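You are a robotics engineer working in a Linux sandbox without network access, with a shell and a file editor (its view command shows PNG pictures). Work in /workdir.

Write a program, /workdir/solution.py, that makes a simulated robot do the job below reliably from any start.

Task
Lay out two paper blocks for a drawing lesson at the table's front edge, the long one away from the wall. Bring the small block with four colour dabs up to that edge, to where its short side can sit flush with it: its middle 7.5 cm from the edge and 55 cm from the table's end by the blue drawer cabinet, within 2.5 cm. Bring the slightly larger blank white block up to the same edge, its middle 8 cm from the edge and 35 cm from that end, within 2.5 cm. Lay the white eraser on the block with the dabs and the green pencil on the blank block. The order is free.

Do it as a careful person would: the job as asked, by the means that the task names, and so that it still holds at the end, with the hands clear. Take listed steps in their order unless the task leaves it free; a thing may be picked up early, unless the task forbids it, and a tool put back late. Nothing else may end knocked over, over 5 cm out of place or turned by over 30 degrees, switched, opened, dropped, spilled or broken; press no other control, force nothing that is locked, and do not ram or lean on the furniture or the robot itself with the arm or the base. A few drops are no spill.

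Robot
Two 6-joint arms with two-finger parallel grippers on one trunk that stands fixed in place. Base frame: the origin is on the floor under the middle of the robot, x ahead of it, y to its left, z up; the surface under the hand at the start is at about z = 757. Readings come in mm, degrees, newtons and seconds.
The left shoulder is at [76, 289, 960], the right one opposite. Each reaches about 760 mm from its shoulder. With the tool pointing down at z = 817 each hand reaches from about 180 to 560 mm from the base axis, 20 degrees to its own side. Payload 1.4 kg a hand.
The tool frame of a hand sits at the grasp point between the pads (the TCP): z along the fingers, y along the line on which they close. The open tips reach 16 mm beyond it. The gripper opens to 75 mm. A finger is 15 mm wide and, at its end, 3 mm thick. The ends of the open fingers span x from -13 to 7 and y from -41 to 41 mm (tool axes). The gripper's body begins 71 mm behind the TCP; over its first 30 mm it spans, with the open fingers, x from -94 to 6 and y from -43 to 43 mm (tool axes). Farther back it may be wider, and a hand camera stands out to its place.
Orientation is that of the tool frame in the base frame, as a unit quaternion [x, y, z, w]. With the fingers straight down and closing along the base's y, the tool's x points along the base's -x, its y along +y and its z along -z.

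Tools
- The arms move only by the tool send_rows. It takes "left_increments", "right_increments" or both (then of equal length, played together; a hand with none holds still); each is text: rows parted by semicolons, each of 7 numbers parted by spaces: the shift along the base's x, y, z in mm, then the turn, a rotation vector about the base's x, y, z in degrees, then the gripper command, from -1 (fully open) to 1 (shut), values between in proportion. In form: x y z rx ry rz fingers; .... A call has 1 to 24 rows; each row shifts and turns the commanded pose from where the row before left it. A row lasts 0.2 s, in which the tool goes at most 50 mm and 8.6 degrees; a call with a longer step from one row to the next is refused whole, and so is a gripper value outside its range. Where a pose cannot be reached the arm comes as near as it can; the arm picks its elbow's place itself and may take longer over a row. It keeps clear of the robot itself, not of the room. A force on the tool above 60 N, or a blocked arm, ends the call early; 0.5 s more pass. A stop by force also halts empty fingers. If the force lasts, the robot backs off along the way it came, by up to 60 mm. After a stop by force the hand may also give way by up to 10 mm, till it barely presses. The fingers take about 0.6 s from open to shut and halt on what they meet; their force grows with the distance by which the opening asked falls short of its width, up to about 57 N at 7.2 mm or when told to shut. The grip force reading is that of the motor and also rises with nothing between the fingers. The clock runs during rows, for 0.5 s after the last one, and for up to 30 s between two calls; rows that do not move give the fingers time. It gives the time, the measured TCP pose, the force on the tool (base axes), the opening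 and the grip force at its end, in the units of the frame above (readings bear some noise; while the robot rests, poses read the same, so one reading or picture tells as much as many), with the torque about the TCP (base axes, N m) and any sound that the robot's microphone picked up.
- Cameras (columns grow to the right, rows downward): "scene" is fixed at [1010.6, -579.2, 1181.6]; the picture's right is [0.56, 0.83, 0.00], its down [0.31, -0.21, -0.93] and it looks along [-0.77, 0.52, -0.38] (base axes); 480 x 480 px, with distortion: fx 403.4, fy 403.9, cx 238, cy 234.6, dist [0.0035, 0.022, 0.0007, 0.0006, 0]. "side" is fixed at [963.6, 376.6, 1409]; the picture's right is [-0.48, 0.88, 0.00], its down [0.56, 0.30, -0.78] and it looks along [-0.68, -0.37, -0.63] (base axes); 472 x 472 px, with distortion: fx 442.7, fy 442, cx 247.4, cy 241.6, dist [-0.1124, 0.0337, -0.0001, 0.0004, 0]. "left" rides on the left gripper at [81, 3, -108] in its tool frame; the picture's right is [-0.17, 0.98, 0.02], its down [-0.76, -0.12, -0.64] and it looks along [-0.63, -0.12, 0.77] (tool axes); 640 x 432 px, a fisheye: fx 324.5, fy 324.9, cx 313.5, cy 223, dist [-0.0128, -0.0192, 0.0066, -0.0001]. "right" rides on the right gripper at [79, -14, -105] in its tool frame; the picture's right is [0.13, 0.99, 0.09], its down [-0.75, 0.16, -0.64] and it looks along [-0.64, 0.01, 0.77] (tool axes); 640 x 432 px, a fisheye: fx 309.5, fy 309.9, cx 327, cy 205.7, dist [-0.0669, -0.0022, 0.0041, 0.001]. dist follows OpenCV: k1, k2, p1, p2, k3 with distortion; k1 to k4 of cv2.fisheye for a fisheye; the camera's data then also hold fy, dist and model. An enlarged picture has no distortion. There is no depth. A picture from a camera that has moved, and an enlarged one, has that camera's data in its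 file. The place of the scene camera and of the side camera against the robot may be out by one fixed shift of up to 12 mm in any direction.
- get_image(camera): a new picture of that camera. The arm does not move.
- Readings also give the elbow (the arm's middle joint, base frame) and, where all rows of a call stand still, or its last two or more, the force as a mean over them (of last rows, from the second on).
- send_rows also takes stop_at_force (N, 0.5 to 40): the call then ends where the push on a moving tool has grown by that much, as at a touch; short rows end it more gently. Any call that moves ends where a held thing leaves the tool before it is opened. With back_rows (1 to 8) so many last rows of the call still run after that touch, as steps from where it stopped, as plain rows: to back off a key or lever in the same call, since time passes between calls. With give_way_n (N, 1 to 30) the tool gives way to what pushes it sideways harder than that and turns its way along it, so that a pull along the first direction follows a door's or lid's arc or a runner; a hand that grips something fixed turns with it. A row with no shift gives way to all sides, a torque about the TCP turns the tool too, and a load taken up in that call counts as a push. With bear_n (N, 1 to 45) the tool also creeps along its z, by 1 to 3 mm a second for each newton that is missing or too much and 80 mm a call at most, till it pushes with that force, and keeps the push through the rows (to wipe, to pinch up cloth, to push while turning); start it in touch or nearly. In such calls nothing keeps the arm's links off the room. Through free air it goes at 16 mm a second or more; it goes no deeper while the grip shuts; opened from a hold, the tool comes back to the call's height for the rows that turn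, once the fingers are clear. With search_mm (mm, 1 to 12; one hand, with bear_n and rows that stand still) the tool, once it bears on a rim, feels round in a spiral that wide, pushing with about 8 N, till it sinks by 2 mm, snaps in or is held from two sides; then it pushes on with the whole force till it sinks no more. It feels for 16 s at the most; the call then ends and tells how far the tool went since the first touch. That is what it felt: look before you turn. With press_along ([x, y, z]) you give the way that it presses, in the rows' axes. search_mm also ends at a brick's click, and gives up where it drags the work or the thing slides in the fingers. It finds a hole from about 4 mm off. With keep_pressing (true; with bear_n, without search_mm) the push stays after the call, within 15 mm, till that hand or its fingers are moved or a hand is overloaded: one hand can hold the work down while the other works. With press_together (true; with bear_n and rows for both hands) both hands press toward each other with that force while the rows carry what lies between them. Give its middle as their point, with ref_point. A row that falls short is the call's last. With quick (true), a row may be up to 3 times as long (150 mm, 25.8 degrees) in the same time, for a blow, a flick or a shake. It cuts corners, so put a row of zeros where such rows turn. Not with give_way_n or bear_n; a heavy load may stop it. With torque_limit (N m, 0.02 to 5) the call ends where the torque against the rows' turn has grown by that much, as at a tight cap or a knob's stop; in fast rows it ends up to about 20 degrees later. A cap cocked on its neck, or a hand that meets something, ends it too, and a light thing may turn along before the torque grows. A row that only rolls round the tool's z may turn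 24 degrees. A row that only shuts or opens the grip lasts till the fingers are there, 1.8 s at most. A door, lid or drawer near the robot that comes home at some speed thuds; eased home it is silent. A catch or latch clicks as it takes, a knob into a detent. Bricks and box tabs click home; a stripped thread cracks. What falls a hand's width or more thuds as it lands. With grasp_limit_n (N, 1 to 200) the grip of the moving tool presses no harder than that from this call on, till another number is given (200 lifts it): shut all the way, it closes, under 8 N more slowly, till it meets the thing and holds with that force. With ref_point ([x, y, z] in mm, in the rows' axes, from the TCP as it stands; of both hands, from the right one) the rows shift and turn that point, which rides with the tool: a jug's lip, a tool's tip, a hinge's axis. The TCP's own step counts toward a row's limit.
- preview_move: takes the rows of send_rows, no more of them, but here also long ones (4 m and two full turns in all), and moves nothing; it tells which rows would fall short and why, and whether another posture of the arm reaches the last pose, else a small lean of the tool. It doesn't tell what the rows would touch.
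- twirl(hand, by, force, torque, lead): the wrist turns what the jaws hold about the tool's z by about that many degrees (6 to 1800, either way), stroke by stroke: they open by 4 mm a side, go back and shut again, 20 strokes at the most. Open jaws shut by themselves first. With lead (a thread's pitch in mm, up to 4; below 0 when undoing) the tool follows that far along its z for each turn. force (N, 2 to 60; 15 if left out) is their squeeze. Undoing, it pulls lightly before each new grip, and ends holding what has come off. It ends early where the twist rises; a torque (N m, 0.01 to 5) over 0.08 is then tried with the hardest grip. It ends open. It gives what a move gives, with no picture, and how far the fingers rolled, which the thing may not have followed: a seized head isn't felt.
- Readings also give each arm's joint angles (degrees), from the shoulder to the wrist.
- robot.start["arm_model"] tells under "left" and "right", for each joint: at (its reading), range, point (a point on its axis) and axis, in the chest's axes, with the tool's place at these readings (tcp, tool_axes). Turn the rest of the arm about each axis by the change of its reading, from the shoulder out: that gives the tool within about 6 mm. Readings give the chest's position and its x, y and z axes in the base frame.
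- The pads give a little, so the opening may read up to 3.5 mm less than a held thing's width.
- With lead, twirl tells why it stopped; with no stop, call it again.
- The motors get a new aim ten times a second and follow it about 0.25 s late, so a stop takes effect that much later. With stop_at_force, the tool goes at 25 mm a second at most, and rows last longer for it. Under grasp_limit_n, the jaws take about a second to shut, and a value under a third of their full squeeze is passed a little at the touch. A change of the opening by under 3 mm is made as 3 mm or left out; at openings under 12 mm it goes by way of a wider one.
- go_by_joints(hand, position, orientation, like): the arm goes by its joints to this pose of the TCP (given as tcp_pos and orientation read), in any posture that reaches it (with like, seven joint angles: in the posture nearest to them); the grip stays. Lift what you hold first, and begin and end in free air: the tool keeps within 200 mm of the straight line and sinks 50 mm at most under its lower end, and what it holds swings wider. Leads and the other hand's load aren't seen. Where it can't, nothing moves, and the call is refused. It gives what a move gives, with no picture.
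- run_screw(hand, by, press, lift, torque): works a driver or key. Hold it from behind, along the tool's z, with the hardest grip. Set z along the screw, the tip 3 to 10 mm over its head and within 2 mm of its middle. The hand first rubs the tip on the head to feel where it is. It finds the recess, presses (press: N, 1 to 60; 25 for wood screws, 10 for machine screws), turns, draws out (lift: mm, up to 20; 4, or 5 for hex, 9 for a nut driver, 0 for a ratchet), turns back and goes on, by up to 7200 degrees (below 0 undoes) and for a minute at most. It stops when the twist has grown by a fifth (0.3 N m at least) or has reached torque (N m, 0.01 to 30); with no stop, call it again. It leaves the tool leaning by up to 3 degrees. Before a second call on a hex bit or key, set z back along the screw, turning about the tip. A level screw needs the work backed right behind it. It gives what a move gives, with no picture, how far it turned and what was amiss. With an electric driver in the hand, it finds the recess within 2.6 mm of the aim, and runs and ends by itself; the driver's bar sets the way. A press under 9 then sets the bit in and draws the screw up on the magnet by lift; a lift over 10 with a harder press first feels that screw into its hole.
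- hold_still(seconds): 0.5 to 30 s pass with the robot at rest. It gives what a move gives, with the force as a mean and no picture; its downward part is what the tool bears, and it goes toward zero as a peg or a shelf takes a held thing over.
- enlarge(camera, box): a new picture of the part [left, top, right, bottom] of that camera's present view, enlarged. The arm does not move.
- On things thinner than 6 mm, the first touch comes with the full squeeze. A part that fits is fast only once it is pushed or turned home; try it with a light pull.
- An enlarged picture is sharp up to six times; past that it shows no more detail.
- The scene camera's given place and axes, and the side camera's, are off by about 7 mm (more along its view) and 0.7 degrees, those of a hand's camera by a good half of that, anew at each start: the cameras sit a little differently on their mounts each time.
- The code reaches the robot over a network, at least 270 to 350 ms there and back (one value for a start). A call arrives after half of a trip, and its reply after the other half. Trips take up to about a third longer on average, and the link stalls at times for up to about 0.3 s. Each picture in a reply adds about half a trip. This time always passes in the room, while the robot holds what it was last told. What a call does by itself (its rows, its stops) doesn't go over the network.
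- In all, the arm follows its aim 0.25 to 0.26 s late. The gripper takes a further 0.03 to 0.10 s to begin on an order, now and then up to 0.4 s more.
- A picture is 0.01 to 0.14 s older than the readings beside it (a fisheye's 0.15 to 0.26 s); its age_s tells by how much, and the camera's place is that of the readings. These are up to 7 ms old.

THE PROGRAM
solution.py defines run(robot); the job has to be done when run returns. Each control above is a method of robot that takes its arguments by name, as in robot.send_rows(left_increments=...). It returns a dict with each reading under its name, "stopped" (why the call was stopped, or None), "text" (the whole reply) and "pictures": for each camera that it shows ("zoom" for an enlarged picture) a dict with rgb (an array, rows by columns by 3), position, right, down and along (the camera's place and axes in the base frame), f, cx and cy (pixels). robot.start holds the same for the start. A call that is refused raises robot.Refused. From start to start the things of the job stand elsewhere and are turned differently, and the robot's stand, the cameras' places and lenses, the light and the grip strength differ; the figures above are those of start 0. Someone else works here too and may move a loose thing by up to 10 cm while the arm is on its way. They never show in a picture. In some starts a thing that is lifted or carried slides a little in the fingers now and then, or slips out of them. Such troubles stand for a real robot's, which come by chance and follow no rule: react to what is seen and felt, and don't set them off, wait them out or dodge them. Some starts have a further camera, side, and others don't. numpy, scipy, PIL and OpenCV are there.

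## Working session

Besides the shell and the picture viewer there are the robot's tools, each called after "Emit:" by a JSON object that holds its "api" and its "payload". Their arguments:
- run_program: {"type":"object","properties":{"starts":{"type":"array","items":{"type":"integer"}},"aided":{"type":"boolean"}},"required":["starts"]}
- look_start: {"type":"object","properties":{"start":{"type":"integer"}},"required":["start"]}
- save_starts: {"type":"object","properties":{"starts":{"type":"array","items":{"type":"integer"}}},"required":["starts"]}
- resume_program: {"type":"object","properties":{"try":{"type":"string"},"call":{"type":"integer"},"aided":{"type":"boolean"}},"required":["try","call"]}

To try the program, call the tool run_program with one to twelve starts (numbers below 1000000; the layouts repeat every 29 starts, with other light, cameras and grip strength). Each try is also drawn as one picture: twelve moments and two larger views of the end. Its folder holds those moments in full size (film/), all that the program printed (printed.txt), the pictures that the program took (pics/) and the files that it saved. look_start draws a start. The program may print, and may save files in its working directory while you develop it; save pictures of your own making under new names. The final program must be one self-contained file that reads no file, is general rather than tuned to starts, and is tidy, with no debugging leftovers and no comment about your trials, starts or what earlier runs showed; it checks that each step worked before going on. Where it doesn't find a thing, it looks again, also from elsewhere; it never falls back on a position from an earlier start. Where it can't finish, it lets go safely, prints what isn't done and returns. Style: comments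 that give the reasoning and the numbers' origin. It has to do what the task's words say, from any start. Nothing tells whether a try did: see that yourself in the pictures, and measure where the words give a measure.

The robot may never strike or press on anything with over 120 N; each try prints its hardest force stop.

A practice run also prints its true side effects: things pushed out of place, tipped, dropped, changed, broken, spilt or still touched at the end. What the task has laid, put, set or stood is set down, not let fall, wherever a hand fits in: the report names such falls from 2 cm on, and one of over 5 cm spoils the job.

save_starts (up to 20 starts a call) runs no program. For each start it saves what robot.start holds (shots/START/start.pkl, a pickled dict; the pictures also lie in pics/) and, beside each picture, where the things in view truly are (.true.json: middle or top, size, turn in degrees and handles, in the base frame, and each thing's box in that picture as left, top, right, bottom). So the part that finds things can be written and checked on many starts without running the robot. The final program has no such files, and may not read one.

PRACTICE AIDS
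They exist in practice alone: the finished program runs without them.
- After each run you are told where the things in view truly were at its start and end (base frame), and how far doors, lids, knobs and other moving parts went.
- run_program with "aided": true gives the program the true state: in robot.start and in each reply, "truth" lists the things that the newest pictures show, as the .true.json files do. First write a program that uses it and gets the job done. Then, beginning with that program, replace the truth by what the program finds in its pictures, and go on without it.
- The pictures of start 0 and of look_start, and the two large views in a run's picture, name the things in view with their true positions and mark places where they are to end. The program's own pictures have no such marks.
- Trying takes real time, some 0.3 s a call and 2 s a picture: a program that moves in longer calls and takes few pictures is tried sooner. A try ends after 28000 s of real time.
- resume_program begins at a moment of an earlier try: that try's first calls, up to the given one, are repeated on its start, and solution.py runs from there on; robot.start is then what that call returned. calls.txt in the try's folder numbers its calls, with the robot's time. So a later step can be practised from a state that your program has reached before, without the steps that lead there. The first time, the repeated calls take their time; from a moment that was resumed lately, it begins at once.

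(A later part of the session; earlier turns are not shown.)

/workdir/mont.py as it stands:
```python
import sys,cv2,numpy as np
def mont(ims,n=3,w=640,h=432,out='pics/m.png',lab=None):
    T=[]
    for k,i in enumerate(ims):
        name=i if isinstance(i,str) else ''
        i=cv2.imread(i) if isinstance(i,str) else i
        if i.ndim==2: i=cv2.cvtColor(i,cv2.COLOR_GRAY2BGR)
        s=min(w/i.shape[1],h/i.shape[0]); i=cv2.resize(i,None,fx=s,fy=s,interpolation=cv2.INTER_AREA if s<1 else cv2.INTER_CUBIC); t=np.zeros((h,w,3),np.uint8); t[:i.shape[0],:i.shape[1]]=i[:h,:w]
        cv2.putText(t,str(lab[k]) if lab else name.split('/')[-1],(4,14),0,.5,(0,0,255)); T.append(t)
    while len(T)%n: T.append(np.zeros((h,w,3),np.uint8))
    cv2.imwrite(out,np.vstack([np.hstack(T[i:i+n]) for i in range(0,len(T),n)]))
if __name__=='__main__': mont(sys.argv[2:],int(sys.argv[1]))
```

Emit:
{"api": "run_program", "payload": {"starts": [0,5,9,12,16,25], "aided": true}}

```text
start 0: the program ran to its end; ended at 176 s after 147 calls; force stops 0; side effects: none; picture: runs/004_start0/film.png
truly, at the start (base frame, mm): postcard block middle [423.0, -257.0, 761.0], turned -109.0 degrees; painting table front top [387.0, -388.0, 757.0], turned -91.0 degrees; sketch block middle [491.0, 55.0, 761.0], turned -86.0 degrees; eraser middle [323.0, -367.0, 763.0], turned -141.0 degrees; sketching pencil middle [472.0, 307.0, 760.0], turned -88.0 degrees; forest green paint pan middle [592.0, -576.0, 765.0], turned -109.0 degrees; white paint pan middle [578.0, -618.0, 765.0], turned -109.0 degrees; ochre yellow paint pan middle [606.0, -534.0, 765.0], turned -109.0 degrees; crimson paint pan middle [621.0, -491.0, 765.0], turned -109.0 degrees; round brush middle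 [599.0, -312.0, 771.0], turned 83.0 degrees; pine green paint pan middle [618.0, -586.0, 765.0], turned -109.0 degrees; blue grey paint pan middle [603.0, -629.0, 765.0], turned -109.0 degrees; lemon yellow paint pan middle [632.0, -542.0, 765.0], turned -109.0 degrees
truly, at the end (base frame, mm): postcard block middle [390.0, -130.0, 761.0], turned -97.0 degrees; painting table front top [387.0, -388.0, 757.0], turned -91.0 degrees; sketch block middle [351.0, 107.0, 761.0], turned -92.0 degrees; eraser middle [391.0, -134.0, 771.0], turned 168.0 degrees; sketching pencil middle [358.0, 114.0, 768.0], turned -35.0 degrees; round brush middle [599.0, -312.0, 771.0], turned 83.0 degrees
truly, parts that move: sketchbook cover turns from 0 (shut) to 180 (open) degrees: 180 at the start, 180 to 180 on the way, 180 at the end; painted page turns from 0 (shut) to 180 (open) degrees: -0 at the start, -0 to -0 on the way, -0 at the end
05] gap 32.0 0.1 None []
  down t 149.0 p [473.  307.1 774.6] err [2.1 1.4 6.6] [-0.1 -0.7  0.3] F [-2.3  0.1  2.7] T [-0.01, 0.04, 0.06] gap 32.0 0.1 None []
  down t 150.0 p [473.4 307.  771.5] err [2.5 1.3 7.5] [-0.1 -0.9  0.3] F [-0.4 -0.1  2.4] T [-0.05, 0.02, 0.01] gap 32.0 0.1 None []
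  down t 151.0 p [473.5 306.9 771.1] err [ 2.6  1.2 11.1] [-0.1 -0.9  0.1] F [0.7 0.9 5.3] T [-0.05, -0.02, -0.01] gap 32.0 0.1 None []
  down t 152.0 p [473.7 306.9 770.9] err [ 2.8  1.2 14.9] [-0.1 -0.9  0.1] F [-1.5  0.5  6. ] T [-0.09, -0.07, -0.04] gap 32.0 0.0 None []
shut t 156.1 p [477.3 307.  771. ] err [ 6.4  1.3 15. ] [ 0.3 -1.5 -0.1] F [1.9 0.6 6. ] T [-0.04, 0.02, -0.01] gap 6.1 33.5 None []
lift t 157.7 p [466.8 307.6 805.1] err [-4.1  1.9 -5.9] [ 0.5  0.7 -0.1] F [ 5.  -0.1 -3.2] T [0.04, -0.03, -0.01] gap 6.1 32.9 None []
HELD {'name': 'sketching pencil', 'centre': [469.0, 308.0, 793.0], 'size': [171.0, 8.0, 7.0], 'yaw': -91.0, 'tilt': 2, 'foot_top_z': [789.0, 796.0]} 6.1
carry t 161.3 p [353.  111.9 808.6] err [-1.   1.9 -2.4] [ 0.4  0.6 -0.3] F [ 1.4  0.8 -1. ] T [0.0, -0.01, -0.08] gap 6.1 32.7 None []
pre t 162.8 p [357.8 108.7 799.5] err [ 3.8 -1.3  6.5] [-0.5 -0.8 -0.3] F [1.  1.5 2.2] T [-0.02, 0.05, -0.03] gap 6.1 33.5 None []
  down t 163.8 p [354.1 110.9 793.7] err [2.4 0.1 4.7] [-0.2 -0.4 -0.3] F [-0.4 -0.3  1.5] T [0.04, 0.03, -0.01] gap 6.1 33.3 None []
  down t 164.8 p [354.5 110.  790.3] err [ 2.8 -0.2  5.3] [-0.3 -0.5 -0.3] F [0.6 0.  2.2] T [-0.02, 0.04, -0.02] gap 6.1 32.9 None []
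  down t 165.8 p [354.5 109.5 786.2] err [ 2.8 -0.7  5.2] [-0.2 -0.4 -0.3] F [1.1 0.3 1.5] T [-0.02, 0.05, -0.06] gap 6.1 33.3 None []
  down t 166.8 p [354.9 109.6 782.3] err [ 3.2 -0.6  5.3] [-0.2 -0.4 -0.3] F [0.3 0.6 0.9] T [0.0, 0.0, -0.04] gap 6.1 33.0 None []
  down t 167.8 p [354.5 109.6 781.2] err [ 2.8 -0.6  8.2] [-0.3 -0.5 -0.3] F [ 0.1 -0.6  3.2] T [0.06, 0.08, -0.01] gap 6.1 33.1 None []
  down t 168.9 p [354.4 109.6 780. ] err [ 2.7 -0.6 11. ] [-0.3 -0.5 -0.3] F [-1.   1.4  4.1] T [0.04, 0.02, -0.07] gap 6.1 32.9 None []
open t 170.7 p [358.1 114.3 780.7] err [ 6.4  4.1 11.7] [ 0.6 -1.4  0.2] F [1.2 0.  5.3] T [-0.01, 0.01, -0.02] gap 32.0 0.0 None []
up t 172.5 p [349.6 114.8 863.1] err [-2.1  4.6 -5.9] [ 1.1  0.6 -0. ] F [-2.9  2.6 -1.6] T [0.03, -0.08, -0.04] gap 32.3 0.0 None []
RESULT sketching pencil [7. 7. 7.]
s2 t 175.0 p [231.2 130.6 990. ] err [ 1.2  0.6 -0. ] [0.3 0.3 0.1] F [ 0.8 -0.4 -1. ] T [-0.02, -0.03, 0.04] gap 6.4 0.1 None []

start 5: the program ran to its end; ended at 182 s after 144 calls; force stops 0; side effects: none; picture: runs/004_start5/film.png
truly, at the start (base frame, mm): postcard block middle [483.0, -69.0, 769.0], turned -95.0 degrees; painting table front top [407.0, -342.0, 765.0], turned -95.0 degrees; sketch block middle [584.0, 194.0, 769.0], turned -109.0 degrees; eraser middle [404.0, -337.0, 771.0], turned -157.0 degrees; sketching pencil middle [588.0, 366.0, 768.0], turned -95.0 degrees; round brush middle [598.0, -323.0, 780.0], turned 87.0 degrees; crimson paint pan middle [623.0, -552.0, 773.0], turned -91.0 degrees; ochre yellow paint pan middle [622.0, -597.0, 773.0], turned -91.0 degrees; rose madder paint pan middle [650.0, -552.0, 773.0], turned -91.0 degrees; forest green paint pan middle [621.0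, -642.0, 773.0], turned -91.0 degrees; lemon yellow paint pan middle [649.0, -597.0, 773.0], turned -91.0 degrees
truly, at the end (base frame, mm): postcard block middle [376.0, -39.0, 769.0], turned -95.0 degrees; painting table front top [407.0, -342.0, 765.0], turned -95.0 degrees; sketch block middle [405.0, 169.0, 769.0], turned -95.0 degrees; eraser middle [376.0, -41.0, 779.0], turned 174.0 degrees; sketching pencil middle [405.0, 167.0, 776.0], turned 148.0 degrees; round brush middle [598.0, -323.0, 780.0], turned 87.0 degrees
truly, parts that move: sketchbook cover turns from 0 (shut) to 180 (open) degrees: 180 at the start, 180 to 180 on the way, 180 at the end; painted page turns from 0 (shut) to 180 (open) degrees: -0 at the start, -0 to -0 on the way, -0 at the end
0.1 None []
  down t 153.4 p [588.1 365.3 787.1] err [ 1.2 -1.2  7.1] [-0.2 -0.5 -0.4] F [-11.2  -2.2   1.1] T [-0.04, -0.02, 0.02] gap 31.9 0.0 None []
  down t 154.4 p [588.7 365.5 782.7] err [ 1.8 -1.   6.7] [-0.2 -0.4 -0.4] F [-3.3 -0.3  0.2] T [-0.06, 0.03, 0.04] gap 31.9 0.2 None []
  down t 155.5 p [588.7 365.7 782.4] err [ 1.8 -0.8 10.4] [-0.2 -0.4 -0.2] F [-6.9 -1.9  2.5] T [-0.04, 0.09, 0.03] gap 31.9 0.3 None []
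  down t 156.5 p [588.7 365.5 782.3] err [ 1.8 -1.  14.3] [-0.2 -0.4 -0.4] F [-3.8 -1.5  3.1] T [0.02, 0.11, 0.03] gap 32.2 1.0 None []
shut t 160.5 p [590.2 366.4 780.2] err [ 3.3 -0.1 12.2] [-0.1 -1.1 -0.3] F [-1.4 -0.7  1.7] T [-0.04, 0.05, -0.03] gap 6.2 21.4 None []
lift t 162.1 p [583.9 365.4 810.6] err [ -3.   -1.1 -12.4] [-0.8  1.3 -0.2] F [-1.1  0.4 -2.6] T [0.0, -0.07, 0.0] gap 6.2 21.2 None []
HELD {'name': 'sketching pencil', 'centre': [587.0, 366.0, 797.0], 'size': [171.0, 8.0, 7.0], 'yaw': -93.0, 'tilt': 4, 'foot_top_z': [793.0, 802.0]} 6.2
carry t 167.1 p [404.4 162.1 814.4] err [ 1.4  0.1 -4.6] [0.2 0.4 0.3] F [ 0.  -0.6 -0.9] T [0.03, -0.06, 0.05] gap 5.9 20.3 None []
pre t 168.6 p [406.8 160.9 807.5] err [ 3.8 -1.1  6.5] [-0.2 -0.7  0.4] F [-3.3  0.2  2.4] T [0.07, 0.02, 0.02] gap 5.9 20.4 None []
  down t 169.7 p [404.5 161.6 802.5] err [ 3.8 -1.1  5.5] [-0.2 -0.6  0.2] F [ 0.4 -0.2  3. ] T [0.04, 0.1, 0.01] gap 5.9 20.5 None []
  down t 170.8 p [402.8 162.6 797.4] err [ 3.  -0.3  4.4] [-0.1 -0.5  0.2] F [0.5 0.2 2.1] T [0.01, 0.06, 0.04] gap 5.9 20.4 None []
  down t 171.9 p [403.5 162.3 793.9] err [ 3.7 -0.6  4.9] [-0.1 -0.5  0.2] F [-0.7 -0.5  2. ] T [0.04, 0.02, 0.04] gap 5.9 20.5 None []
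  down t 172.9 p [403.8 162.3 790.9] err [ 4.  -0.6  5.9] [-0.2 -0.6  0.4] F [-0.4  0.   1.3] T [0.06, 0.0, 0.01] gap 5.6 19.3 None []
  down t 174.0 p [403.8 162.5 790.6] err [ 4.  -0.4  9.6] [-0.2 -0.7  0.4] F [2.9 0.8 3.8] T [0.05, 0.05, 0.08] gap 5.6 18.7 None []
  down t 175.2 p [403.7 162.2 790.4] err [ 3.9 -0.7 13.4] [-0.2 -0.6  0.2] F [ 0.  -0.8  6.9] T [0.0, -0.1, 0.04] gap 5.6 18.7 None []
open t 177.0 p [402.5 161.6 790.9] err [ 2.7 -1.3 13.9] [-0.7 -0.3  0.2] F [ 0.8 -0.8  6.6] T [0.16, -0.08, -0.03] gap 31.4 0.1 None []
up t 178.9 p [398.8 162.6 873.3] err [-1.  -0.3 -3.7] [-0.2  1.1  0.1] F [ 2.7 -1.  -1. ] T [-0.06, 0.0, 0.1] gap 31.6 0.1 None []
RESULT sketching pencil [ 0. -2.  7.]
s2 t 181.7 p [232.1 128.3 989.2] err [ 2.1 -1.7 -0.8] [-0.5 -0.1 -0.1] F [ 3.  -1.   1.2] T [-0.04, -0.01, -0.02] gap 0.0 0.0 None []

start 9: the program ran to its end; ended at 169 s after 139 calls; force stops 0; side effects: none; picture: runs/004_start9/film.png
truly, at the start (base frame, mm): postcard block middle [558.0, -110.0, 761.0], turned -99.0 degrees; painting table front top [438.0, -312.0, 757.0], turned -91.0 degrees; sketch block middle [512.0, 164.0, 761.0], turned -91.0 degrees; eraser middle [385.0, -187.0, 763.0], turned -136.0 degrees; sketching pencil middle [542.0, 337.0, 760.0], turned -74.0 degrees; crimson paint pan middle [655.0, -466.0, 765.0], turned -99.0 degrees; ochre yellow paint pan middle [647.0, -510.0, 765.0], turned -99.0 degrees; forest green paint pan middle [640.0, -555.0, 765.0], turned -99.0 degrees; white paint pan middle [633.0, -598.0, 765.0], turned -99.0 degrees; round brush middle [662.0, -290.0, 771.0], turned 90.0 degrees; rose madder paint pan middle [682.0, -470.0, 765.0], turned -99.0 degrees; lemon yellow paint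 pan middle [675.0, -514.0, 765.0], turned -99.0 degrees
truly, at the end (base frame, mm): postcard block middle [561.0, -18.0, 761.0], turned -104.0 degrees; painting table front top [438.0, -312.0, 757.0], turned -91.0 degrees; sketch block middle [401.0, 199.0, 761.0], turned -91.0 degrees; eraser middle [485.0, -103.0, 763.0], turned -164.0 degrees; sketching pencil middle [401.0, 193.0, 768.0], turned -32.0 degrees
truly, parts that move: sketchbook cover turns from 0 (shut) to 180 (open) degrees: 180 at the start, 180 to 180 on the way, 180 at the end; painted page turns from 0 (shut) to 180 (open) degrees: -0 at the start, -0 to -0 on the way, -0 at the end
2.0 0.1 None []
  down t 142.0 p [542.5 336.6 778.9] err [ 2.1 -0.8  6.9] [-0.  -0.8  0.4] F [1.2 0.5 1.5] T [0.0, 0.07, 0.04] gap 32.0 0.0 None []
  down t 143.0 p [543.3 336.4 775.2] err [ 2.9 -1.   7.2] [-0.  -1.   0.3] F [0.3 0.6 1. ] T [0.0, 0.03, 0.01] gap 32.0 0.1 None []
  down t 144.0 p [543.3 336.5 773.8] err [ 2.9 -0.9  9.8] [-0.  -0.8  0.3] F [-2.5 -0.4  2.8] T [-0.08, 0.04, 0.02] gap 32.0 0.0 None []
  down t 145.1 p [543.1 336.2 773.6] err [ 2.7 -1.2 13.6] [ 0.  -0.9  0.3] F [ 0.2 -0.3  6. ] T [-0.07, 0.05, -0.01] gap 32.0 0.4 None []
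shut t 149.2 p [538.2 336.1 773.3] err [-2.2 -1.3 13.3] [0.4 0.4 0.5] F [-5.5  0.   3.4] T [-0.07, 0.08, 0.06] gap 6.2 41.0 None []
lift t 150.8 p [536.7 337.  810. ] err [-3.7 -0.4 -5. ] [0.4 1.1 0.3] F [-0.2 -0.5 -2.2] T [0.01, -0.01, 0.03] gap 6.2 40.6 None []
HELD {'name': 'sketching pencil', 'centre': [537.0, 336.0, 795.0], 'size': [171.0, 8.0, 7.0], 'yaw': -75.0, 'tilt': 1, 'foot_top_z': [792.0, 799.0]} 6.2
carry t 154.2 p [397.7 188.6 807.9] err [ 0.7  0.6 -3.1] [ 0.1  0.4 -0.4] F [ 4.8 -1.4 -1.1] T [-0.01, 0.08, -0.08] gap 6.2 41.7 None []
pre t 155.7 p [397.6 188.2 797.8] err [0.6 0.2 4.8] [-0.3 -0.2 -0.1] F [-3.5  1.4  1.5] T [0.03, 0.03, -0.04] gap 6.2 41.4 None []
  down t 156.7 p [398.7 187.2 792.9] err [ 2.1 -0.7  3.9] [-0.2 -0.2  0. ] F [-0.5  0.2  1.5] T [0.03, 0.04, -0.05] gap 6.2 41.7 None []
  down t 157.8 p [398.3 186.8 789.3] err [ 2.7 -1.6  4.3] [-0.2 -0.3  0. ] F [0.1 0.7 1.9] T [0.05, 0.02, -0.05] gap 6.2 41.6 None []
  down t 158.8 p [398.2 187.3 784.9] err [ 2.6 -1.1  3.9] [-0.2 -0.3  0. ] F [-2.   1.   2.4] T [0.0, 0.02, 0.01] gap 6.2 41.6 None []
  down t 159.8 p [398.9 187.6 782.4] err [ 3.3 -0.8  5.4] [-0.2 -0.3  0.1] F [ 1.6 -1.3  4.1] T [0.09, 0.2, -0.02] gap 6.2 41.6 None []
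  down t 160.9 p [398.  187.  781.1] err [ 2.4 -1.4  8.1] [-0.2 -0.3  0. ] F [-2.7  1.1  3.7] T [0.02, -0.01, -0.06] gap 6.2 41.4 None []
  down t 161.9 p [398.1 187.  781.1] err [ 2.5 -1.4 12.1] [-0.2 -0.4  0. ] F [-0.4  1.   7.1] T [-0.03, -0.03, -0.03] gap 6.2 41.6 None []
open t 163.7 p [398.1 186.6 781.2] err [ 2.5 -1.8 12.2] [-0.1 -0.4 -0.1] F [ 2.4 -0.9  6.8] T [0.0, -0.04, -0.04] gap 32.0 0.1 None []
up t 165.6 p [393.8 187.3 862. ] err [-1.8 -1.1 -7. ] [ 0.2  0.9 -0.1] F [ 0.4  0.8 -1.9] T [-0.02, -0.03, -0.07] gap 32.2 0.0 None []
RESULT sketching pencil [ 0. -6.  7.]
s2 t 168.4 p [232.2 131.3 984.8] err [ 2.2  1.3 -5.2] [ 0.3  0.8 -0.1] F [ 1.4 -0.3 -0.3] T [-0.02, 0.01, -0.02] gap 0.0 9.6 None []

start 12: the program ran to its end; ended at 170 s after 141 calls; force stops 0; side effects: none; picture: runs/004_start12/film.png
truly, at the start (base frame, mm): postcard block middle [461.0, 51.0, 774.0], turned -80.0 degrees; painting table front top [395.0, -272.0, 770.0], turned -86.0 degrees; sketch block middle [455.0, 257.0, 774.0], turned -92.0 degrees; eraser middle [395.0, -243.0, 776.0], turned -177.0 degrees; sketching pencil middle [276.0, 429.0, 773.0], turned 8.0 degrees; round brush middle [544.0, -216.0, 784.0], turned 88.0 degrees
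truly, at the end (base frame, mm): postcard block middle [319.0, 14.0, 774.0], turned -85.0 degrees; painting table front top [395.0, -272.0, 770.0], turned -86.0 degrees; sketch block middle [315.0, 238.0, 774.0], turned -86.0 degrees; eraser middle [320.0, 7.0, 784.0], turned -177.0 degrees; sketching pencil middle [313.0, 241.0, 781.0], turned -22.0 degrees; round brush middle [544.0, -216.0, 784.0], turned 88.0 degrees
truly, parts that move: painted page turns from 0 (shut) to 180 (open) degrees: -0 at the start, -0 to -0 on the way, -0 at the end; sketchbook cover turns from 0 (shut) to 180 (open) degrees: 180 at the start, 180 to 180 on the way, 180 at the end
 0.04, -0.04] gap 31.9 0.0 None []
  down t 143.4 p [276.  428.6 791.5] err [2.  1.2 2.5] [ 0.5 -0.4  0. ] F [0.  0.8 1.5] T [0.01, 0.05, -0.02] gap 31.9 0.1 None []
  down t 144.4 p [275.7 428.7 787.5] err [1.7 1.3 2.5] [ 0.5 -0.4  0. ] F [0.4 0.9 1. ] T [-0.01, 0.03, 0.0] gap 31.9 0.0 None []
  down t 145.4 p [276.5 428.7 786.3] err [2.5 1.3 5.3] [ 0.6 -0.5  0. ] F [-2.7 -0.4  6.7] T [0.05, -0.05, -0.03] gap 31.9 0.1 None []
  down t 146.5 p [275.7 429.9 785.9] err [1.7 2.5 8.9] [ 0.6 -0.5  0.3] F [-1.5 -0.6  9.1] T [-0.02, 0.02, 0.0] gap 31.9 0.0 None []
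shut t 150.6 p [275.4 436.7 786.1] err [1.4 9.3 9.1] [ 2.5  0.1 -0.1] F [1.  2.3 8.3] T [0.04, 0.07, 0.0] gap 6.4 45.2 None []
lift t 152.2 p [269.8 427.6 828.7] err [-4.2  0.2 -3.3] [0.4 0.8 0. ] F [-0.7  0.9 -2.9] T [0.12, -0.03, -0.01] gap 6.4 45.0 None []
HELD {'name': 'sketching pencil', 'centre': [270.0, 419.0, 815.0], 'size': [171.0, 8.0, 7.0], 'yaw': 12.0, 'tilt': 2, 'foot_top_z': [810.0, 820.0]} 6.4
carry t 155.7 p [310.8 226.5 825.7] err [-2.2 -0.5  1.7] [-0.1 -0.4  0.1] F [-1.8  2.4 -0.8] T [-0.09, -0.07, -0.05] gap 6.4 45.2 None []
pre t 157.2 p [314.6 225.2 810.5] err [ 1.6 -1.8  4.5] [-0.2 -0.7  0.1] F [0.7 0.  3. ] T [-0.03, 0.08, -0.02] gap 6.4 45.7 None []
  down t 158.2 p [312.4 226.4 806.2] err [ 0.4 -1.7  4.2] [-0.1 -0.4  0.1] F [-1.7  1.4  1.6] T [-0.05, 0.01, 0.01] gap 6.4 45.2 None []
  down t 159.3 p [313.1 226.3 803. ] err [ 0.7 -2.1  5. ] [-0.1 -0.4  0.2] F [-0.6 -0.4  1.6] T [-0.03, 0.03, 0.04] gap 6.4 45.6 None []
  down t 160.3 p [313.4 226.3 798.8] err [ 1.  -2.1  4.8] [-0.1 -0.4  0.1] F [ 0.  -0.1  3. ] T [-0.04, 0.04, -0.01] gap 6.4 44.7 None []
  down t 161.3 p [314.2 226.3 794.6] err [ 1.8 -2.1  4.6] [-0.1 -0.4  0.2] F [ 0.6 -0.2  1.4] T [0.0, 0.04, 0.0] gap 6.4 45.3 None []
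  down t 162.3 p [314.5 226.  793.5] err [ 2.1 -2.4  7.5] [-0.2 -0.7  0.1] F [-1.7 -0.5  5.3] T [-0.1, -0.06, 0.03] gap 6.4 45.1 None []
  down t 163.3 p [314.7 226.3 793.1] err [ 2.3 -2.1 11.1] [-0.2 -0.7  0.2] F [-2.3  0.4  6.2] T [-0.08, -0.1, 0.02] gap 6.4 45.4 None []
open t 165.2 p [313.8 226.1 793.3] err [ 1.4 -2.3 11.3] [-0.5 -0.3  0.2] F [-2.3  0.2  7.5] T [0.09, 0.0, 0.0] gap 31.3 0.1 None []
up t 167.0 p [308.7 228.1 879.4] err [-3.7 -0.3 -2.6] [-0.2  0.9  0.2] F [-0.8  0.3 -2.1] T [-0.06, -0.01, 0.0] gap 31.6 0.0 None []
RESULT sketching pencil [-2.  3.  7.]
s2 t 169.5 p [227.9 131.1 987.1] err [-2.1  1.1 -2.9] [0.2 0.8 0. ] F [-0.2  1.4 -2.4] T [-0.06, -0.02, -0.03] gap 5.8 0.0 None []

start 16: the program ran to its end; ended at 178 s after 140 calls; force stops 0; side effects: none; picture: runs/004_start16/film.png
truly, at the start (base frame, mm): postcard block middle [482.0, 14.0, 768.0], turned -93.0 degrees; painting table front top [408.0, -340.0, 764.0], turned -93.0 degrees; sketch block middle [549.0, 208.0, 768.0], turned -112.0 degrees; eraser middle [413.0, -331.0, 770.0], turned -120.0 degrees; sketching pencil middle [470.0, 411.0, 767.0], turned -161.0 degrees; round brush middle [598.0, -262.0, 778.0], turned 80.0 degrees
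truly, at the end (base frame, mm): postcard block middle [368.0, -39.0, 768.0], turned -93.0 degrees; painting table front top [408.0, -340.0, 764.0], turned -93.0 degrees; sketch block middle [386.0, 157.0, 768.0], turned -99.0 degrees; eraser middle [369.0, -42.0, 778.0], turned 179.0 degrees; sketching pencil middle [389.0, 161.0, 775.0], turned 142.0 degrees; round brush middle [598.0, -262.0, 778.0], turned 80.0 degrees
truly, parts that move: sketchbook cover turns from 0 (shut) to 180 (open) degrees: 180 at the start, 180 to 180 on the way, 180 at the end; painted page turns from 0 (shut) to 180 (open) degrees: -0 at the start, -0 to -0 on the way, -0 at the end
1 None []
  down t 149.7 p [470.6 410.5 785.2] err [ 1.8 -1.8  6.2] [ 0.3 -0.3 -0.5] F [-5.8 -3.1  2.2] T [0.03, 0.05, 0.0] gap 31.9 0.2 None []
  down t 150.7 p [471.9 410.9 781.7] err [ 3.1 -1.4  6.7] [ 0.4 -0.8 -0.5] F [ 3.  -1.   1.2] T [-0.02, 0.11, -0.02] gap 31.9 0.1 None []
  down t 151.8 p [471.7 410.9 780. ] err [ 2.9 -1.4  9. ] [ 0.3 -0.5 -0.5] F [-2.2 -1.7  3.4] T [-0.08, -0.02, -0.01] gap 31.9 0.0 None []
  down t 152.8 p [471.8 411.1 779.6] err [ 3.  -1.2 12.6] [ 0.3 -0.5 -0.5] F [-2.6 -1.7  3.2] T [-0.01, -0.04, -0.01] gap 31.9 0.0 None []
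shut t 156.9 p [474.3 407.3 779.2] err [ 5.5 -5.  12.2] [-0.8 -1.3 -0.2] F [-0.3 -0.7  4.7] T [-0.1, -0.01, 0.03] gap 6.4 46.6 None []
lift t 158.6 p [467.2 406.8 815. ] err [-1.6 -5.5 -7. ] [-0.8  0.8 -0.2] F [-3.  -0.7 -1.7] T [-0.05, -0.1, 0.02] gap 6.4 47.3 None []
HELD {'name': 'sketching pencil', 'centre': [467.0, 401.0, 801.0], 'size': [171.0, 8.0, 7.0], 'yaw': -161.0, 'tilt': 2, 'foot_top_z': [795.0, 807.0]} 6.4
carry t 162.8 p [388.5 163.2 813.8] err [-3.5  0.2 -4.2] [0.1 0.7 0.5] F [ 2.2 -0.9 -2. ] T [-0.01, 0.02, 0.04] gap 6.4 46.5 None []
pre t 164.4 p [394.6 159.8 805.5] err [ 2.6 -3.2  5.5] [-0.6 -0.7  0.3] F [0.4 1.2 3.1] T [-0.04, 0.08, 0.0] gap 6.4 46.6 None []
  down t 165.4 p [392.  162.4 800.1] err [ 1.6 -2.5  4.1] [-0.4 -0.5  0.4] F [-0.3 -0.4  1.9] T [0.02, 0.04, 0.06] gap 6.4 47.1 None []
  down t 166.5 p [392.2 162.3 796.3] err [ 1.8 -3.   4.3] [-0.4 -0.5  0.2] F [-0.1 -0.4  1.9] T [-0.02, 0.04, 0.02] gap 6.4 46.5 None []
  down t 167.6 p [391.8 162.6 791.7] err [ 1.4 -2.7  3.7] [-0.4 -0.4  0.2] F [ 1.5 -1.   1.4] T [-0.06, 0.07, 0.02] gap 6.4 46.4 None []
  down t 168.7 p [391.9 162.4 788.1] err [ 1.5 -2.9  4.1] [-0.4 -0.5  0.2] F [-0.9  0.3  1.1] T [-0.02, 0.06, 0.01] gap 6.4 46.9 None []
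  down t 169.8 p [392.2 162.1 787.6] err [ 1.8 -3.2  7.6] [-0.4 -0.6  0.1] F [-1.1  0.   3.8] T [-0.08, -0.08, 0.0] gap 6.4 46.6 None []
  down t 170.8 p [393.8 161.6 787.2] err [ 3.4 -3.7 11.2] [-0.6 -0.9  0.1] F [-2.5  0.8  4.5] T [-0.07, -0.11, 0.0] gap 6.4 46.1 None []
open t 172.7 p [395.2 162.8 787.1] err [ 4.8 -2.5 11.1] [-0.4 -1.2  0.2] F [0.9 0.2 6.2] T [-0.11, 0.11, 0.04] gap 31.3 0.1 None []
up t 174.5 p [389.3 166.1 869. ] err [-1.1  0.8 -7. ] [0.5 0.9 0.2] F [-1.7  1.  -1.9] T [0.01, -0.04, -0.02] gap 31.6 0.1 None []
RESULT sketching pencil [3. 4. 7.]
s2 t 177.4 p [233.8 129.2 991.4] err [ 3.8 -0.8  1.4] [-0.1  0.2  0.4] F [ 3.4 -3.   1.7] T [0.03, -0.01, 0.01] gap 0.0 21.3 None []

start 25: the program ran to its end; ended at 180 s after 146 calls; force stops 0; side effects: none; picture: runs/004_start25/film.png
truly, at the start (base frame, mm): postcard block middle [512.0, -161.0, 767.0], turned -86.0 degrees; painting table front top [405.0, -369.0, 764.0], turned -93.0 degrees; sketch block middle [536.0, -10.0, 767.0], turned -103.0 degrees; eraser middle [486.0, -276.0, 769.0], turned 162.0 degrees; sketching pencil middle [491.0, 412.0, 767.0], turned -17.0 degrees; round brush middle [634.0, -324.0, 778.0], turned 84.0 degrees
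truly, at the end (base frame, mm): postcard block middle [366.0, -70.0, 767.0], turned -93.0 degrees; painting table front top [405.0, -369.0, 764.0], turned -93.0 degrees; sketch block middle [391.0, 135.0, 767.0], turned -87.0 degrees; eraser middle [364.0, -69.0, 777.0], turned -180.0 degrees; sketching pencil middle [388.0, 143.0, 775.0], turned -26.0 degrees
truly, parts that move: sketchbook cover turns from 0 (shut) to 180 (open) degrees: 180 at the start, 180 to 180 on the way, 180 at the end; painted page turns from 0 (shut) to 180 (open) degrees: -0 at the start, -0 to -0 on the way, -0 at the end
 []
  down t 151.3 p [492.5 411.6 784.3] err [ 3.5 -0.7  6.3] [-0.  -0.8  0.2] F [-0.7  0.5  0.9] T [-0.02, 0.03, 0.04] gap 32.0 0.0 None []
  down t 152.3 p [492.4 411.8 781.5] err [ 3.4 -0.5  7.5] [ 0.1 -0.8  0.2] F [ 0.  -1.1  1.9] T [-0.04, 0.03, 0.03] gap 32.0 0.2 None []
  down t 153.3 p [492.6 411.9 781.1] err [ 3.6 -0.4 11.1] [ 0.1 -0.8  0.2] F [-1.4 -1.1  3.4] T [-0.05, -0.01, 0.01] gap 32.0 0.0 None []
  down t 154.3 p [492.9 412.  780.8] err [ 3.9 -0.3 14.8] [ 0.1 -0.8  0.2] F [-2.6 -1.6  5.3] T [-0.02, 0.0, 0.04] gap 32.0 0.0 None []
shut t 158.6 p [496.5 418.1 780.6] err [ 7.5  5.8 14.6] [ 1.7 -1.6 -0. ] F [4.6 0.9 5.3] T [0.05, 0.08, 0.03] gap 6.1 47.7 None []
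lift t 160.3 p [485.1 413.1 811.9] err [-3.9  0.8 -9.1] [-0.1  1.2 -0. ] F [-3.3 -0.3 -2.7] T [0.05, -0.01, 0.0] gap 6.1 47.8 None []
HELD {'name': 'sketching pencil', 'centre': [482.0, 412.0, 798.0], 'size': [171.0, 8.0, 7.0], 'yaw': -16.0, 'tilt': 3, 'foot_top_z': [792.0, 804.0]} 6.1
carry t 164.8 p [385.8 130.  815.6] err [-2.2  2.  -1.4] [-0.1  0.5 -0.1] F [-0.3  0.1 -0.3] T [-0.01, 0.01, -0.03] gap 6.1 47.5 None []
pre t 166.3 p [391.1 126.7 806.1] err [ 3.1 -1.3  7.1] [-0.8 -0.8 -0.1] F [0.5 0.6 2.4] T [-0.03, 0.06, -0.03] gap 6.1 47.7 None []
  down t 167.4 p [388.  127.9 800.6] err [ 1.9 -0.9  5.6] [-0.6 -0.3 -0.1] F [0.7 0.4 1.7] T [-0.03, 0.06, -0.06] gap 6.1 47.4 None []
  down t 168.5 p [388.7 128.2 796.8] err [ 2.6 -0.6  5.8] [-0.6 -0.5  0. ] F [ 1.  -0.2  3.2] T [0.01, 0.08, -0.01] gap 6.1 47.9 None []
  down t 169.5 p [388.5 128.1 792.9] err [ 2.4 -0.7  5.9] [-0.6 -0.5  0. ] F [-0.4 -0.4  2. ] T [-0.02, 0.03, -0.01] gap 6.1 47.4 None []
  down t 170.6 p [388.9 127.8 790.2] err [ 2.8 -1.   7.2] [-0.6 -0.6  0. ] F [-1.   1.1  1.6] T [0.01, 0.04, -0.02] gap 6.1 48.1 None []
  down t 171.6 p [389.  127.7 789.9] err [ 2.9 -1.1 10.9] [-0.6 -0.6  0. ] F [-0.8  0.9  4.1] T [-0.09, -0.04, -0.03] gap 6.1 47.4 None []
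  down t 172.7 p [389.  127.7 787.9] err [ 2.9 -1.1 12.9] [-0.6 -0.6  0. ] F [-1.4  0.   4.3] T [0.0, -0.04, -0.02] gap 6.1 47.1 None []
open t 174.6 p [387.7 125.4 788.5] err [ 1.6 -3.4 13.5] [-0.9 -0.4 -0.1] F [-0.6  0.1  5.6] T [0.05, 0.0, -0.03] gap 32.0 0.0 None []
up t 176.4 p [383.5 129.9 868.8] err [-2.6  1.1 -6.2] [ 0.2  1.3 -0.1] F [-2.6  0.6 -3.1] T [-0.1, 0.02, 0.0] gap 32.0 0.1 None []
RESULT sketching pencil [-3.  8.  8.]
s2 t 179.1 p [231.4 129.6 990.1] err [ 1.4 -0.4  0.1] [-0.2 -0.1  0.1] F [ 0.4  1.2 -1.2] T [-0.07, -0.03, -0.05] gap 0.0 10.4 None []
```

```bash
cd /workdir; for s in 0 5 9 12 16 25; do echo == $s; grep -E 'RESULT .*block|BLOCK' runs/004_start$s/printed.txt | cut -c1-120; done; sed -n '/DRAG postcard/,/RESULT postcard/p' runs/004_start9/printed.txt | grep -E 'press|drag t' | sed 's/T \[.*//'; sed -n '/DRAG postcard/,/RESULT postcard/p' runs/004_start0/printed.txt | grep -E 'press|drag t' | sed 's/T \[.*//'
```

```text
== 0
   BLOCK moved [-48.  18.   0.] -3.0 hand [-51.3  20.7  -0.3] -1.8181818181818183
   BLOCK moved [-101.   40.    0.] -5.0 hand [-106.    43.    -0.3] -3.6363636363636367
   BLOCK moved [-137.   55.    0.] -6.0 hand [-143.5   58.7   -0.4] -5.0
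   BLOCK moved [-137.   55.    0.] -6.0 hand [-144.1   58.7   -0.4] -5.0
RESULT sketch block [ 8.3 -2.8] -1.0 of [-145.3   60.     0. ] -5.0
   BLOCK moved [20.  7.  0.] 1.0 hand [-26.5  51.1  -0.5] 5.538461538461538
   BLOCK moved [-4. 63.  0.] 6.0 hand [-54.8 100.8   0.2] 11.076923076923077
   BLOCK moved [-27. 116.   0.] 11.0 hand [-81.4 149.1   0.1] 16.615384615384617
   BLOCK moved [-33. 130.   0.] 12.0 hand [-88.2 161.8   0.1] 18.0
RESULT postcard block [ 52.8 -39.9] -6.0 of [-87.1 162.2   0. ] 18.0
== 5
   BLOCK moved [-51.  -7.   0.] 4.0 hand [-55.6 -11.2  -0.5] 4.307692307692308
   BLOCK moved [-108.  -19.    0.] 9.0 hand [-113.2  -25.    -0.6] 8.615384615384617
   BLOCK moved [-164.  -29.    0.] 13.0 hand [-169.6  -36.6   -0.4] 12.923076923076923
   BLOCK moved [-181.  -32.    0.] 14.0 hand [-186.2  -39.7   -0.4] 14.0
RESULT sketch block [2.2 1.5] 0.0 of [-184.5  -39.5    0. ] 14.0
   BLOCK moved [-52.  13.   0.] 0.0 hand [-52.3  13.7  -0.2] 0.0
   BLOCK moved [-103.   31.    0.] 0.0 hand [-103.9   31.8    0.3] 0.0
   BLOCK moved [-106.   32.    0.] 0.0 hand [-106.2   32.     0.2] 0.0
RESULT postcard block [-2.4 -0.7] 0.0 of [-104.6   30.7    0. ] 0.0
== 9
   BLOCK moved [-56.  15.   0.] 0.0 hand [-57.1  13.8  -1.1] 0.0
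   BLOCK moved [-112.   23.    0.] 0.0 hand [-113.5   23.7   -1.1] 0.0
   BLOCK moved [-115.   24.    0.] 0.0 hand [-117.    24.5   -0.8] 0.0
RESULT sketch block [ 0.3 -0.8] 0.0 of [-115.3   24.8    0. ] 0.0
   BLOCK moved [ 2. 92.  0.] -5.0 hand [-48.5  27.4  -3.8] 2.2857142857142856
   BLOCK moved [ 3. 92.  0.] -5.0 hand [-95.3  54.9  -2.7] 4.571428571428571
   BLOCK moved [ 3. 92.  0.] -5.0 hand [-149.5   84.2   -2.6] 6.857142857142857
   BLOCK moved [ 3. 92.  0.] -5.0 hand [-183.    97.5   -2.7] 8.0
   BLOCK moved [ 3. 92.  0.] -5.0 hand [-178.    96.6   -3.4] 8.0
RESULT postcard block [172.8  -6.9] -13.0 of [-170.1   95.4    0. ] 8.0
== 12
   BLOCK moved [-55.  -9.   0.] 2.0 hand [-57.  -13.7  -0.9] 2.4000000000000004
   BLOCK moved [-114.  -23.    0.] 5.0 hand [-115.8  -29.8   -0.8] 4.800000000000001
   BLOCK moved [-142.  -30.    0.] 6.0 hand [-144.4  -37.5   -0.7] 6.0
   BLOCK moved [-142.  -30.    0.] 6.0 hand [-144.5  -37.4   -0.9] 6.0
RESULT sketch block [2.8 3.7] 0.0 of [-144.7  -36.3    0. ] 6.0
   BLOCK moved [-56. -12.   0.] -2.0 hand [-57.1 -10.5  -0.1] -2.4000000000000004
   BLOCK moved [-112.  -22.    0.] -4.0 hand [-114.5  -19.6   -0.6] -4.800000000000001
   BLOCK moved [-141.  -29.    0.] -5.0 hand [-143.5  -25.5   -1. ] -6.0
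   BLOCK moved [-141.  -29.    0.] -5.0 hand [-143.4  -25.6   -1. ] -6.0
RESULT postcard block [ 0.8 -1.4] 1.0 of [-142.1  -25.     0. ] -6.0
== 16
   BLOCK moved [-53. -15.   0.] 4.0 hand [-56.2 -19.3   0.4] 6.333333333333333
   BLOCK moved [-105.  -30.    0.] 9.0 hand [-110.9  -37.5    0.5] 12.666666666666666
   BLOCK moved [-157.  -45.    0.] 13.0 hand [-166.5  -55.5    0.8] 19.0
   BLOCK moved [-157.  -45.    0.] 13.0 hand [-166.6  -55.1    0.8] 19.0
RESULT sketch block [7.8 1.1] -6.0 of [-166.5  -54.1    0. ] 19.0
   BLOCK moved [-52. -21.   0.] 0.0 hand [-51.8 -22.3  -0.3] 0.0
   BLOCK moved [-100.  -44.    0.] -1.0 hand [-100.2  -44.9   -0.9] 0.0
   BLOCK moved [-113.  -50.    0.] 0.0 hand [-113.7  -51.9   -0.9] 0.0
RESULT postcard block [0.2 1.5] 0.0 of [-113.2  -51.5    0. ] 0.0
== 25
   BLOCK moved [-42.  38.   0.] 5.0 hand [-44.1  40.   -1.3] 2.8571428571428568
   BLOCK moved [-83.  76.   0.] 10.0 hand [-88.9  78.9  -2. ] 5.7142857142857135
   BLOCK moved [-124.  117.    0.] 14.0 hand [-132.2  119.    -2.9] 8.571428571428571
   BLOCK moved [-148.  138.    0.] 16.0 hand [-159.5  141.9   -4. ] 10.0
   BLOCK moved [-148.  138.    0.] 16.0 hand [-159.5  141.8   -4.2] 10.0
RESULT sketch block [ 6.8 -4.9] 6.0 of [-155.4  138.6    0. ] 10.0
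   BLOCK moved [-47.  33.   0.] -2.0 hand [-48.4  33.9   0.3] -2.333333333333333
   BLOCK moved [-97.  63.   0.] -4.0 hand [-97.7  64.7   0.7] -4.666666666666666
   BLOCK moved [-143.   94.    0.] -7.0 hand [-144.3   96.9    1.4] -7.0
   BLOCK moved [-147.   97.    0.] -7.0 hand [-148.2   98.8    1.5] -7.0
RESULT postcard block [-0.8  2.5] 0.0 of [-146.3   97.5    0. ] -7.0
press t 67.5 p [ 534.6 -105.3  784.2] err [ 3.  -0.2  8.2] [ 0.4 -0.4  0. ] F [-0.5 -1.7  1.4] 
  drag t 69.2 p [ 529.  -103.   780.4] err [ 9.6 -4.8  4.4] [ 0.1 -1.3 -0.6] F [12.4  3.2  0. ] 
  drag t 70.6 p [512.9 -92.4 780.6] err [12.2 -5.5  4.6] [-0.3 -2.4 -0.8] F [8.2 1.5 0.9] 
  drag t 71.8 p [498.9 -84.7 779.9] err [12.9 -5.3  3.9] [-0.4 -2.  -0.7] F [7.5 0.5 1.1] 
  drag t 73.0 p [486.1 -77.9 780.4] err [13.  -5.2  4.4] [-0.3 -2.2 -0.9] F [8.2 1.9 0.7] 
  drag t 74.6 p [473.5 -69.2 780.6] err [12.6 -3.2  4.6] [-0.1 -2.3 -0.7] F [7.5 1.9 1.7] 
  drag t 75.8 p [466.  -64.3 781.2] err [16.9 -3.1  5.2] [-0.1 -2.8 -0.7] F [6.8 1.6 0.8] 
  drag t 77.2 p [449.  -55.5 781. ] err [16.3 -1.   5. ] [ 0.2 -3.2 -1. ] F [ 3.4 -1.   2.8] 
  drag t 78.4 p [439.3 -50.4 781.5] err [18.2 -0.7  5.5] [ 0.3 -3.7 -1.1] F [6.4 1.5 1. ] 
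  drag t 80.2 p [424.8 -43.2 781.2] err [17.7  0.1  5.2] [ 0.5 -3.3 -0.6] F [ 5.9  2.1 -0.2] 
  drag t 81.4 p [416.2 -37.8 781.4] err [20.8 -0.6  5.4] [ 0.4 -3.1 -0.8] F [6.5 0.6 0.6] 
  drag t 82.6 p [401.2 -30.5 781.9] err [21.  -0.8  5.9] [ 0.1 -3.4 -1.1] F [6.7 1.3 0.5] 
  drag t 83.8 p [385.1 -21.1 781.6] err [17.3  1.6  5.6] [ 0.5 -2.7 -0.7] F [7.5 2.8 0.7] 
  drag t 85.2 p [377.3 -17.2 782.5] err [17.9  1.1  6.5] [ 0.6 -3.  -0.6] F [6.3 2.9 1.9] 
  drag t 86.5 p [366.7 -11.1 782.3] err [20.1 -0.1  6.3] [ 0.5 -3.5 -0.9] F [6.2 0.6 2. ] 
  drag t 87.5 p [364.5 -10.3 782. ] err [20.  -0.6  6. ] [ 0.5 -3.5 -1.1] F [ 4.  -1.1  1.1] 
  drag t 88.6 p [351.6  -7.8 781.5] err [7.1 1.5 5.5] [ 0.4 -1.4 -0.3] F [-2.8 -2.6  1.7] 
  drag t 90.3 p [356.6  -8.7 780.8] err [-0.8  2.6  4.8] [ 0.5 -0.   0.2] F [-3.5  0.3  1.1] 
press t 73.7 p [ 400.2 -249.7  779.4] err [ 3.7 -1.1 15.4] [ 0.1 -0.7  0. ] F [-1.6 -0.3  8.5] 
  drag t 75.4 p [ 399.3 -247.2  777.9] err [  9.5 -11.   13.9] [-2.5 -1.8 -0.4] F [ 4.4 -0.6  7.1] 
  drag t 76.8 p [ 392.6 -234.5  777.7] err [ 15.3 -20.8  13.7] [-5.  -3.1  0.1] F [ 4.6 -3.1  7.1] 
  drag t 78.2 p [ 383.4 -217.4  778.2] err [ 18.6 -25.9  14.2] [-6.3 -3.8  0.3] F [ 3.3 -4.2  9. ] 
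  drag t 79.6 p [ 373.7 -198.6  778.9] err [ 18.9 -24.7  14.9] [-6.3 -3.8  0.1] F [ 3.8 -3.6  9.6] 
  drag t 81.3 p [ 366.5 -186.5  779.1] err [ 18.7 -23.9  15.1] [-6.1 -3.7  0.1] F [ 5.6 -3.2  8.4] 
  drag t 82.5 p [ 358.7 -173.3  779.2] err [ 17.4 -22.4  15.2] [-5.8 -3.6  0.3] F [ 4.7 -2.3  9.8] 
  drag t 83.7 p [ 351.4 -161.5  779.4] err [ 15.5 -21.5  15.4] [-5.5 -3.5  0.2] F [ 1.  -4.1  9.1] 
  drag t 84.9 p [ 345.4 -148.9  779.6] err [ 14.3 -20.6  15.6] [-5.1 -3.3  0.1] F [ 0.8 -4.8 10.1] 
  drag t 86.6 p [ 338.  -134.9  779.6] err [ 12.5 -18.1  15.6] [-4.7 -3.2  0. ] F [ 0.1 -3.6  8.9] 
  drag t 87.8 p [ 332.7 -125.5  779.7] err [ 12.  -18.6  15.7] [-4.4 -3.  -0.3] F [ 2.5 -4.1  9.1] 
  drag t 89.0 p [ 325.  -112.6  779.8] err [ 10.5 -18.8  15.8] [-4.1 -2.9  0. ] F [-1.6 -6.5  9.4] 
  drag t 90.2 p [ 318.8 -100.6  779.5] err [  9.5 -19.4  15.5] [-4.4 -2.4 -0. ] F [-1.1 -5.4  9.9] 
  drag t 91.9 p [312.  -88.3 779.4] err [  8.4 -20.2  15.4] [-4.6 -2.  -0.3] F [-1.8 -4.8  9.8] 
  drag t 92.9 p [312.  -88.  779.5] err [  7.3 -20.8  15.5] [-5.1 -1.7 -0.4] F [ 0.7 -3.8  8.6] 
  drag t 93.9 p [312.1 -88.  779.6] err [  6.3 -21.3  15.6] [-5.3 -1.6 -0.6] F [ 3.1 -0.6 10.7] 
  drag t 94.9 p [312.  -87.9 779.5] err [  5.2 -21.7  15.5] [-5.5 -1.6 -0.7] F [ 1.5 -2.1 10. ] 
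```

```bash
cd /workdir; python3 - <<'E'
import pickle
for s in (0,9):
    L=pickle.load(open(f'runs/004_start{s}/log.pkl','rb'))
    for r in L[1:]:
        if 'postcard' in r['tag'] or r['tag']=='home':
            b=r['all']['postcard block']; print(s,r['tag'],r['state']['t'],r['state']['right_tcp_pos'],b['centre'],b['yaw'],'postcard block' in [t['name'] for t in r['truth']])
import mont,cv2
L=pickle.load(open('runs/004_start5/log.pkl','rb'))
R=[r for r in L[1:] if not r['tag'].startswith(('drag','home'))]
mont.mont([r['pictures'][r['hand']]['rgb'][...,::-1].copy() for r in R],5,400,270,lab=[r['tag'] for r in R])
E
```

```text
0 home 58.8 [232.1, -330.3, 990.7] [423.0, -257.0, 761.0] -109.0 True
0 hover postcard block 61.7 [397.1, -250.8, 893.7] [423.0, -257.0, 761.0] -109.0 True
0 hover postcard block 63.6 [402.4, -249.1, 841.5] [423.0, -257.0, 761.0] -109.0 True
0 press postcard block 73.7 [400.2, -249.7, 779.4] [465.0, -299.0, 761.0] -110.0 True
0 drag postcard block 79.6 [373.7, -198.6, 778.9] [443.0, -250.0, 761.0] -108.0 True
0 drag postcard block 84.9 [345.4, -148.9, 779.6] [419.0, -194.0, 761.0] -103.0 True
0 drag postcard block 90.2 [318.8, -100.6, 779.5] [396.0, -141.0, 761.0] -98.0 True
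0 drag postcard block 94.9 [312.0, -87.9, 779.5] [390.0, -127.0, 761.0] -97.0 True
0 after postcard block 98.2 [311.2, -91.8, 857.8] [390.0, -127.0, 761.0] -97.0 True
0 home 136.9 [231.1, -330.1, 991.0] [390.0, -130.0, 761.0] -97.0 True
9 home 54.3 [233.8, -328.9, 990.0] [558.0, -110.0, 761.0] -99.0 True
9 hover postcard block 58.3 [535.3, -109.5, 894.4] [558.0, -110.0, 761.0] -99.0 True
9 hover postcard block 60.3 [534.1, -108.6, 829.1] [558.0, -110.0, 761.0] -99.0 True
9 press postcard block 67.5 [534.6, -105.3, 784.2] [561.0, -25.0, 761.0] -99.0 True
9 drag postcard block 73.0 [486.1, -77.9, 780.4] [560.0, -18.0, 761.0] -104.0 True
9 drag postcard block 78.4 [439.3, -50.4, 781.5] [561.0, -18.0, 761.0] -104.0 True
9 drag postcard block 83.8 [385.1, -21.1, 781.6] [561.0, -18.0, 761.0] -104.0 True
9 drag postcard block 88.6 [351.6, -7.8, 781.5] [561.0, -18.0, 761.0] -104.0 True
9 drag postcard block 90.3 [356.6, -8.7, 780.8] [561.0, -18.0, 761.0] -104.0 True
9 after postcard block 93.2 [354.1, -12.4, 858.1] [561.0, -18.0, 761.0] -104.0 True
9 home 131.0 [91.4, -470.9, 930.3] [561.0, -18.0, 761.0] -104.0 True
```

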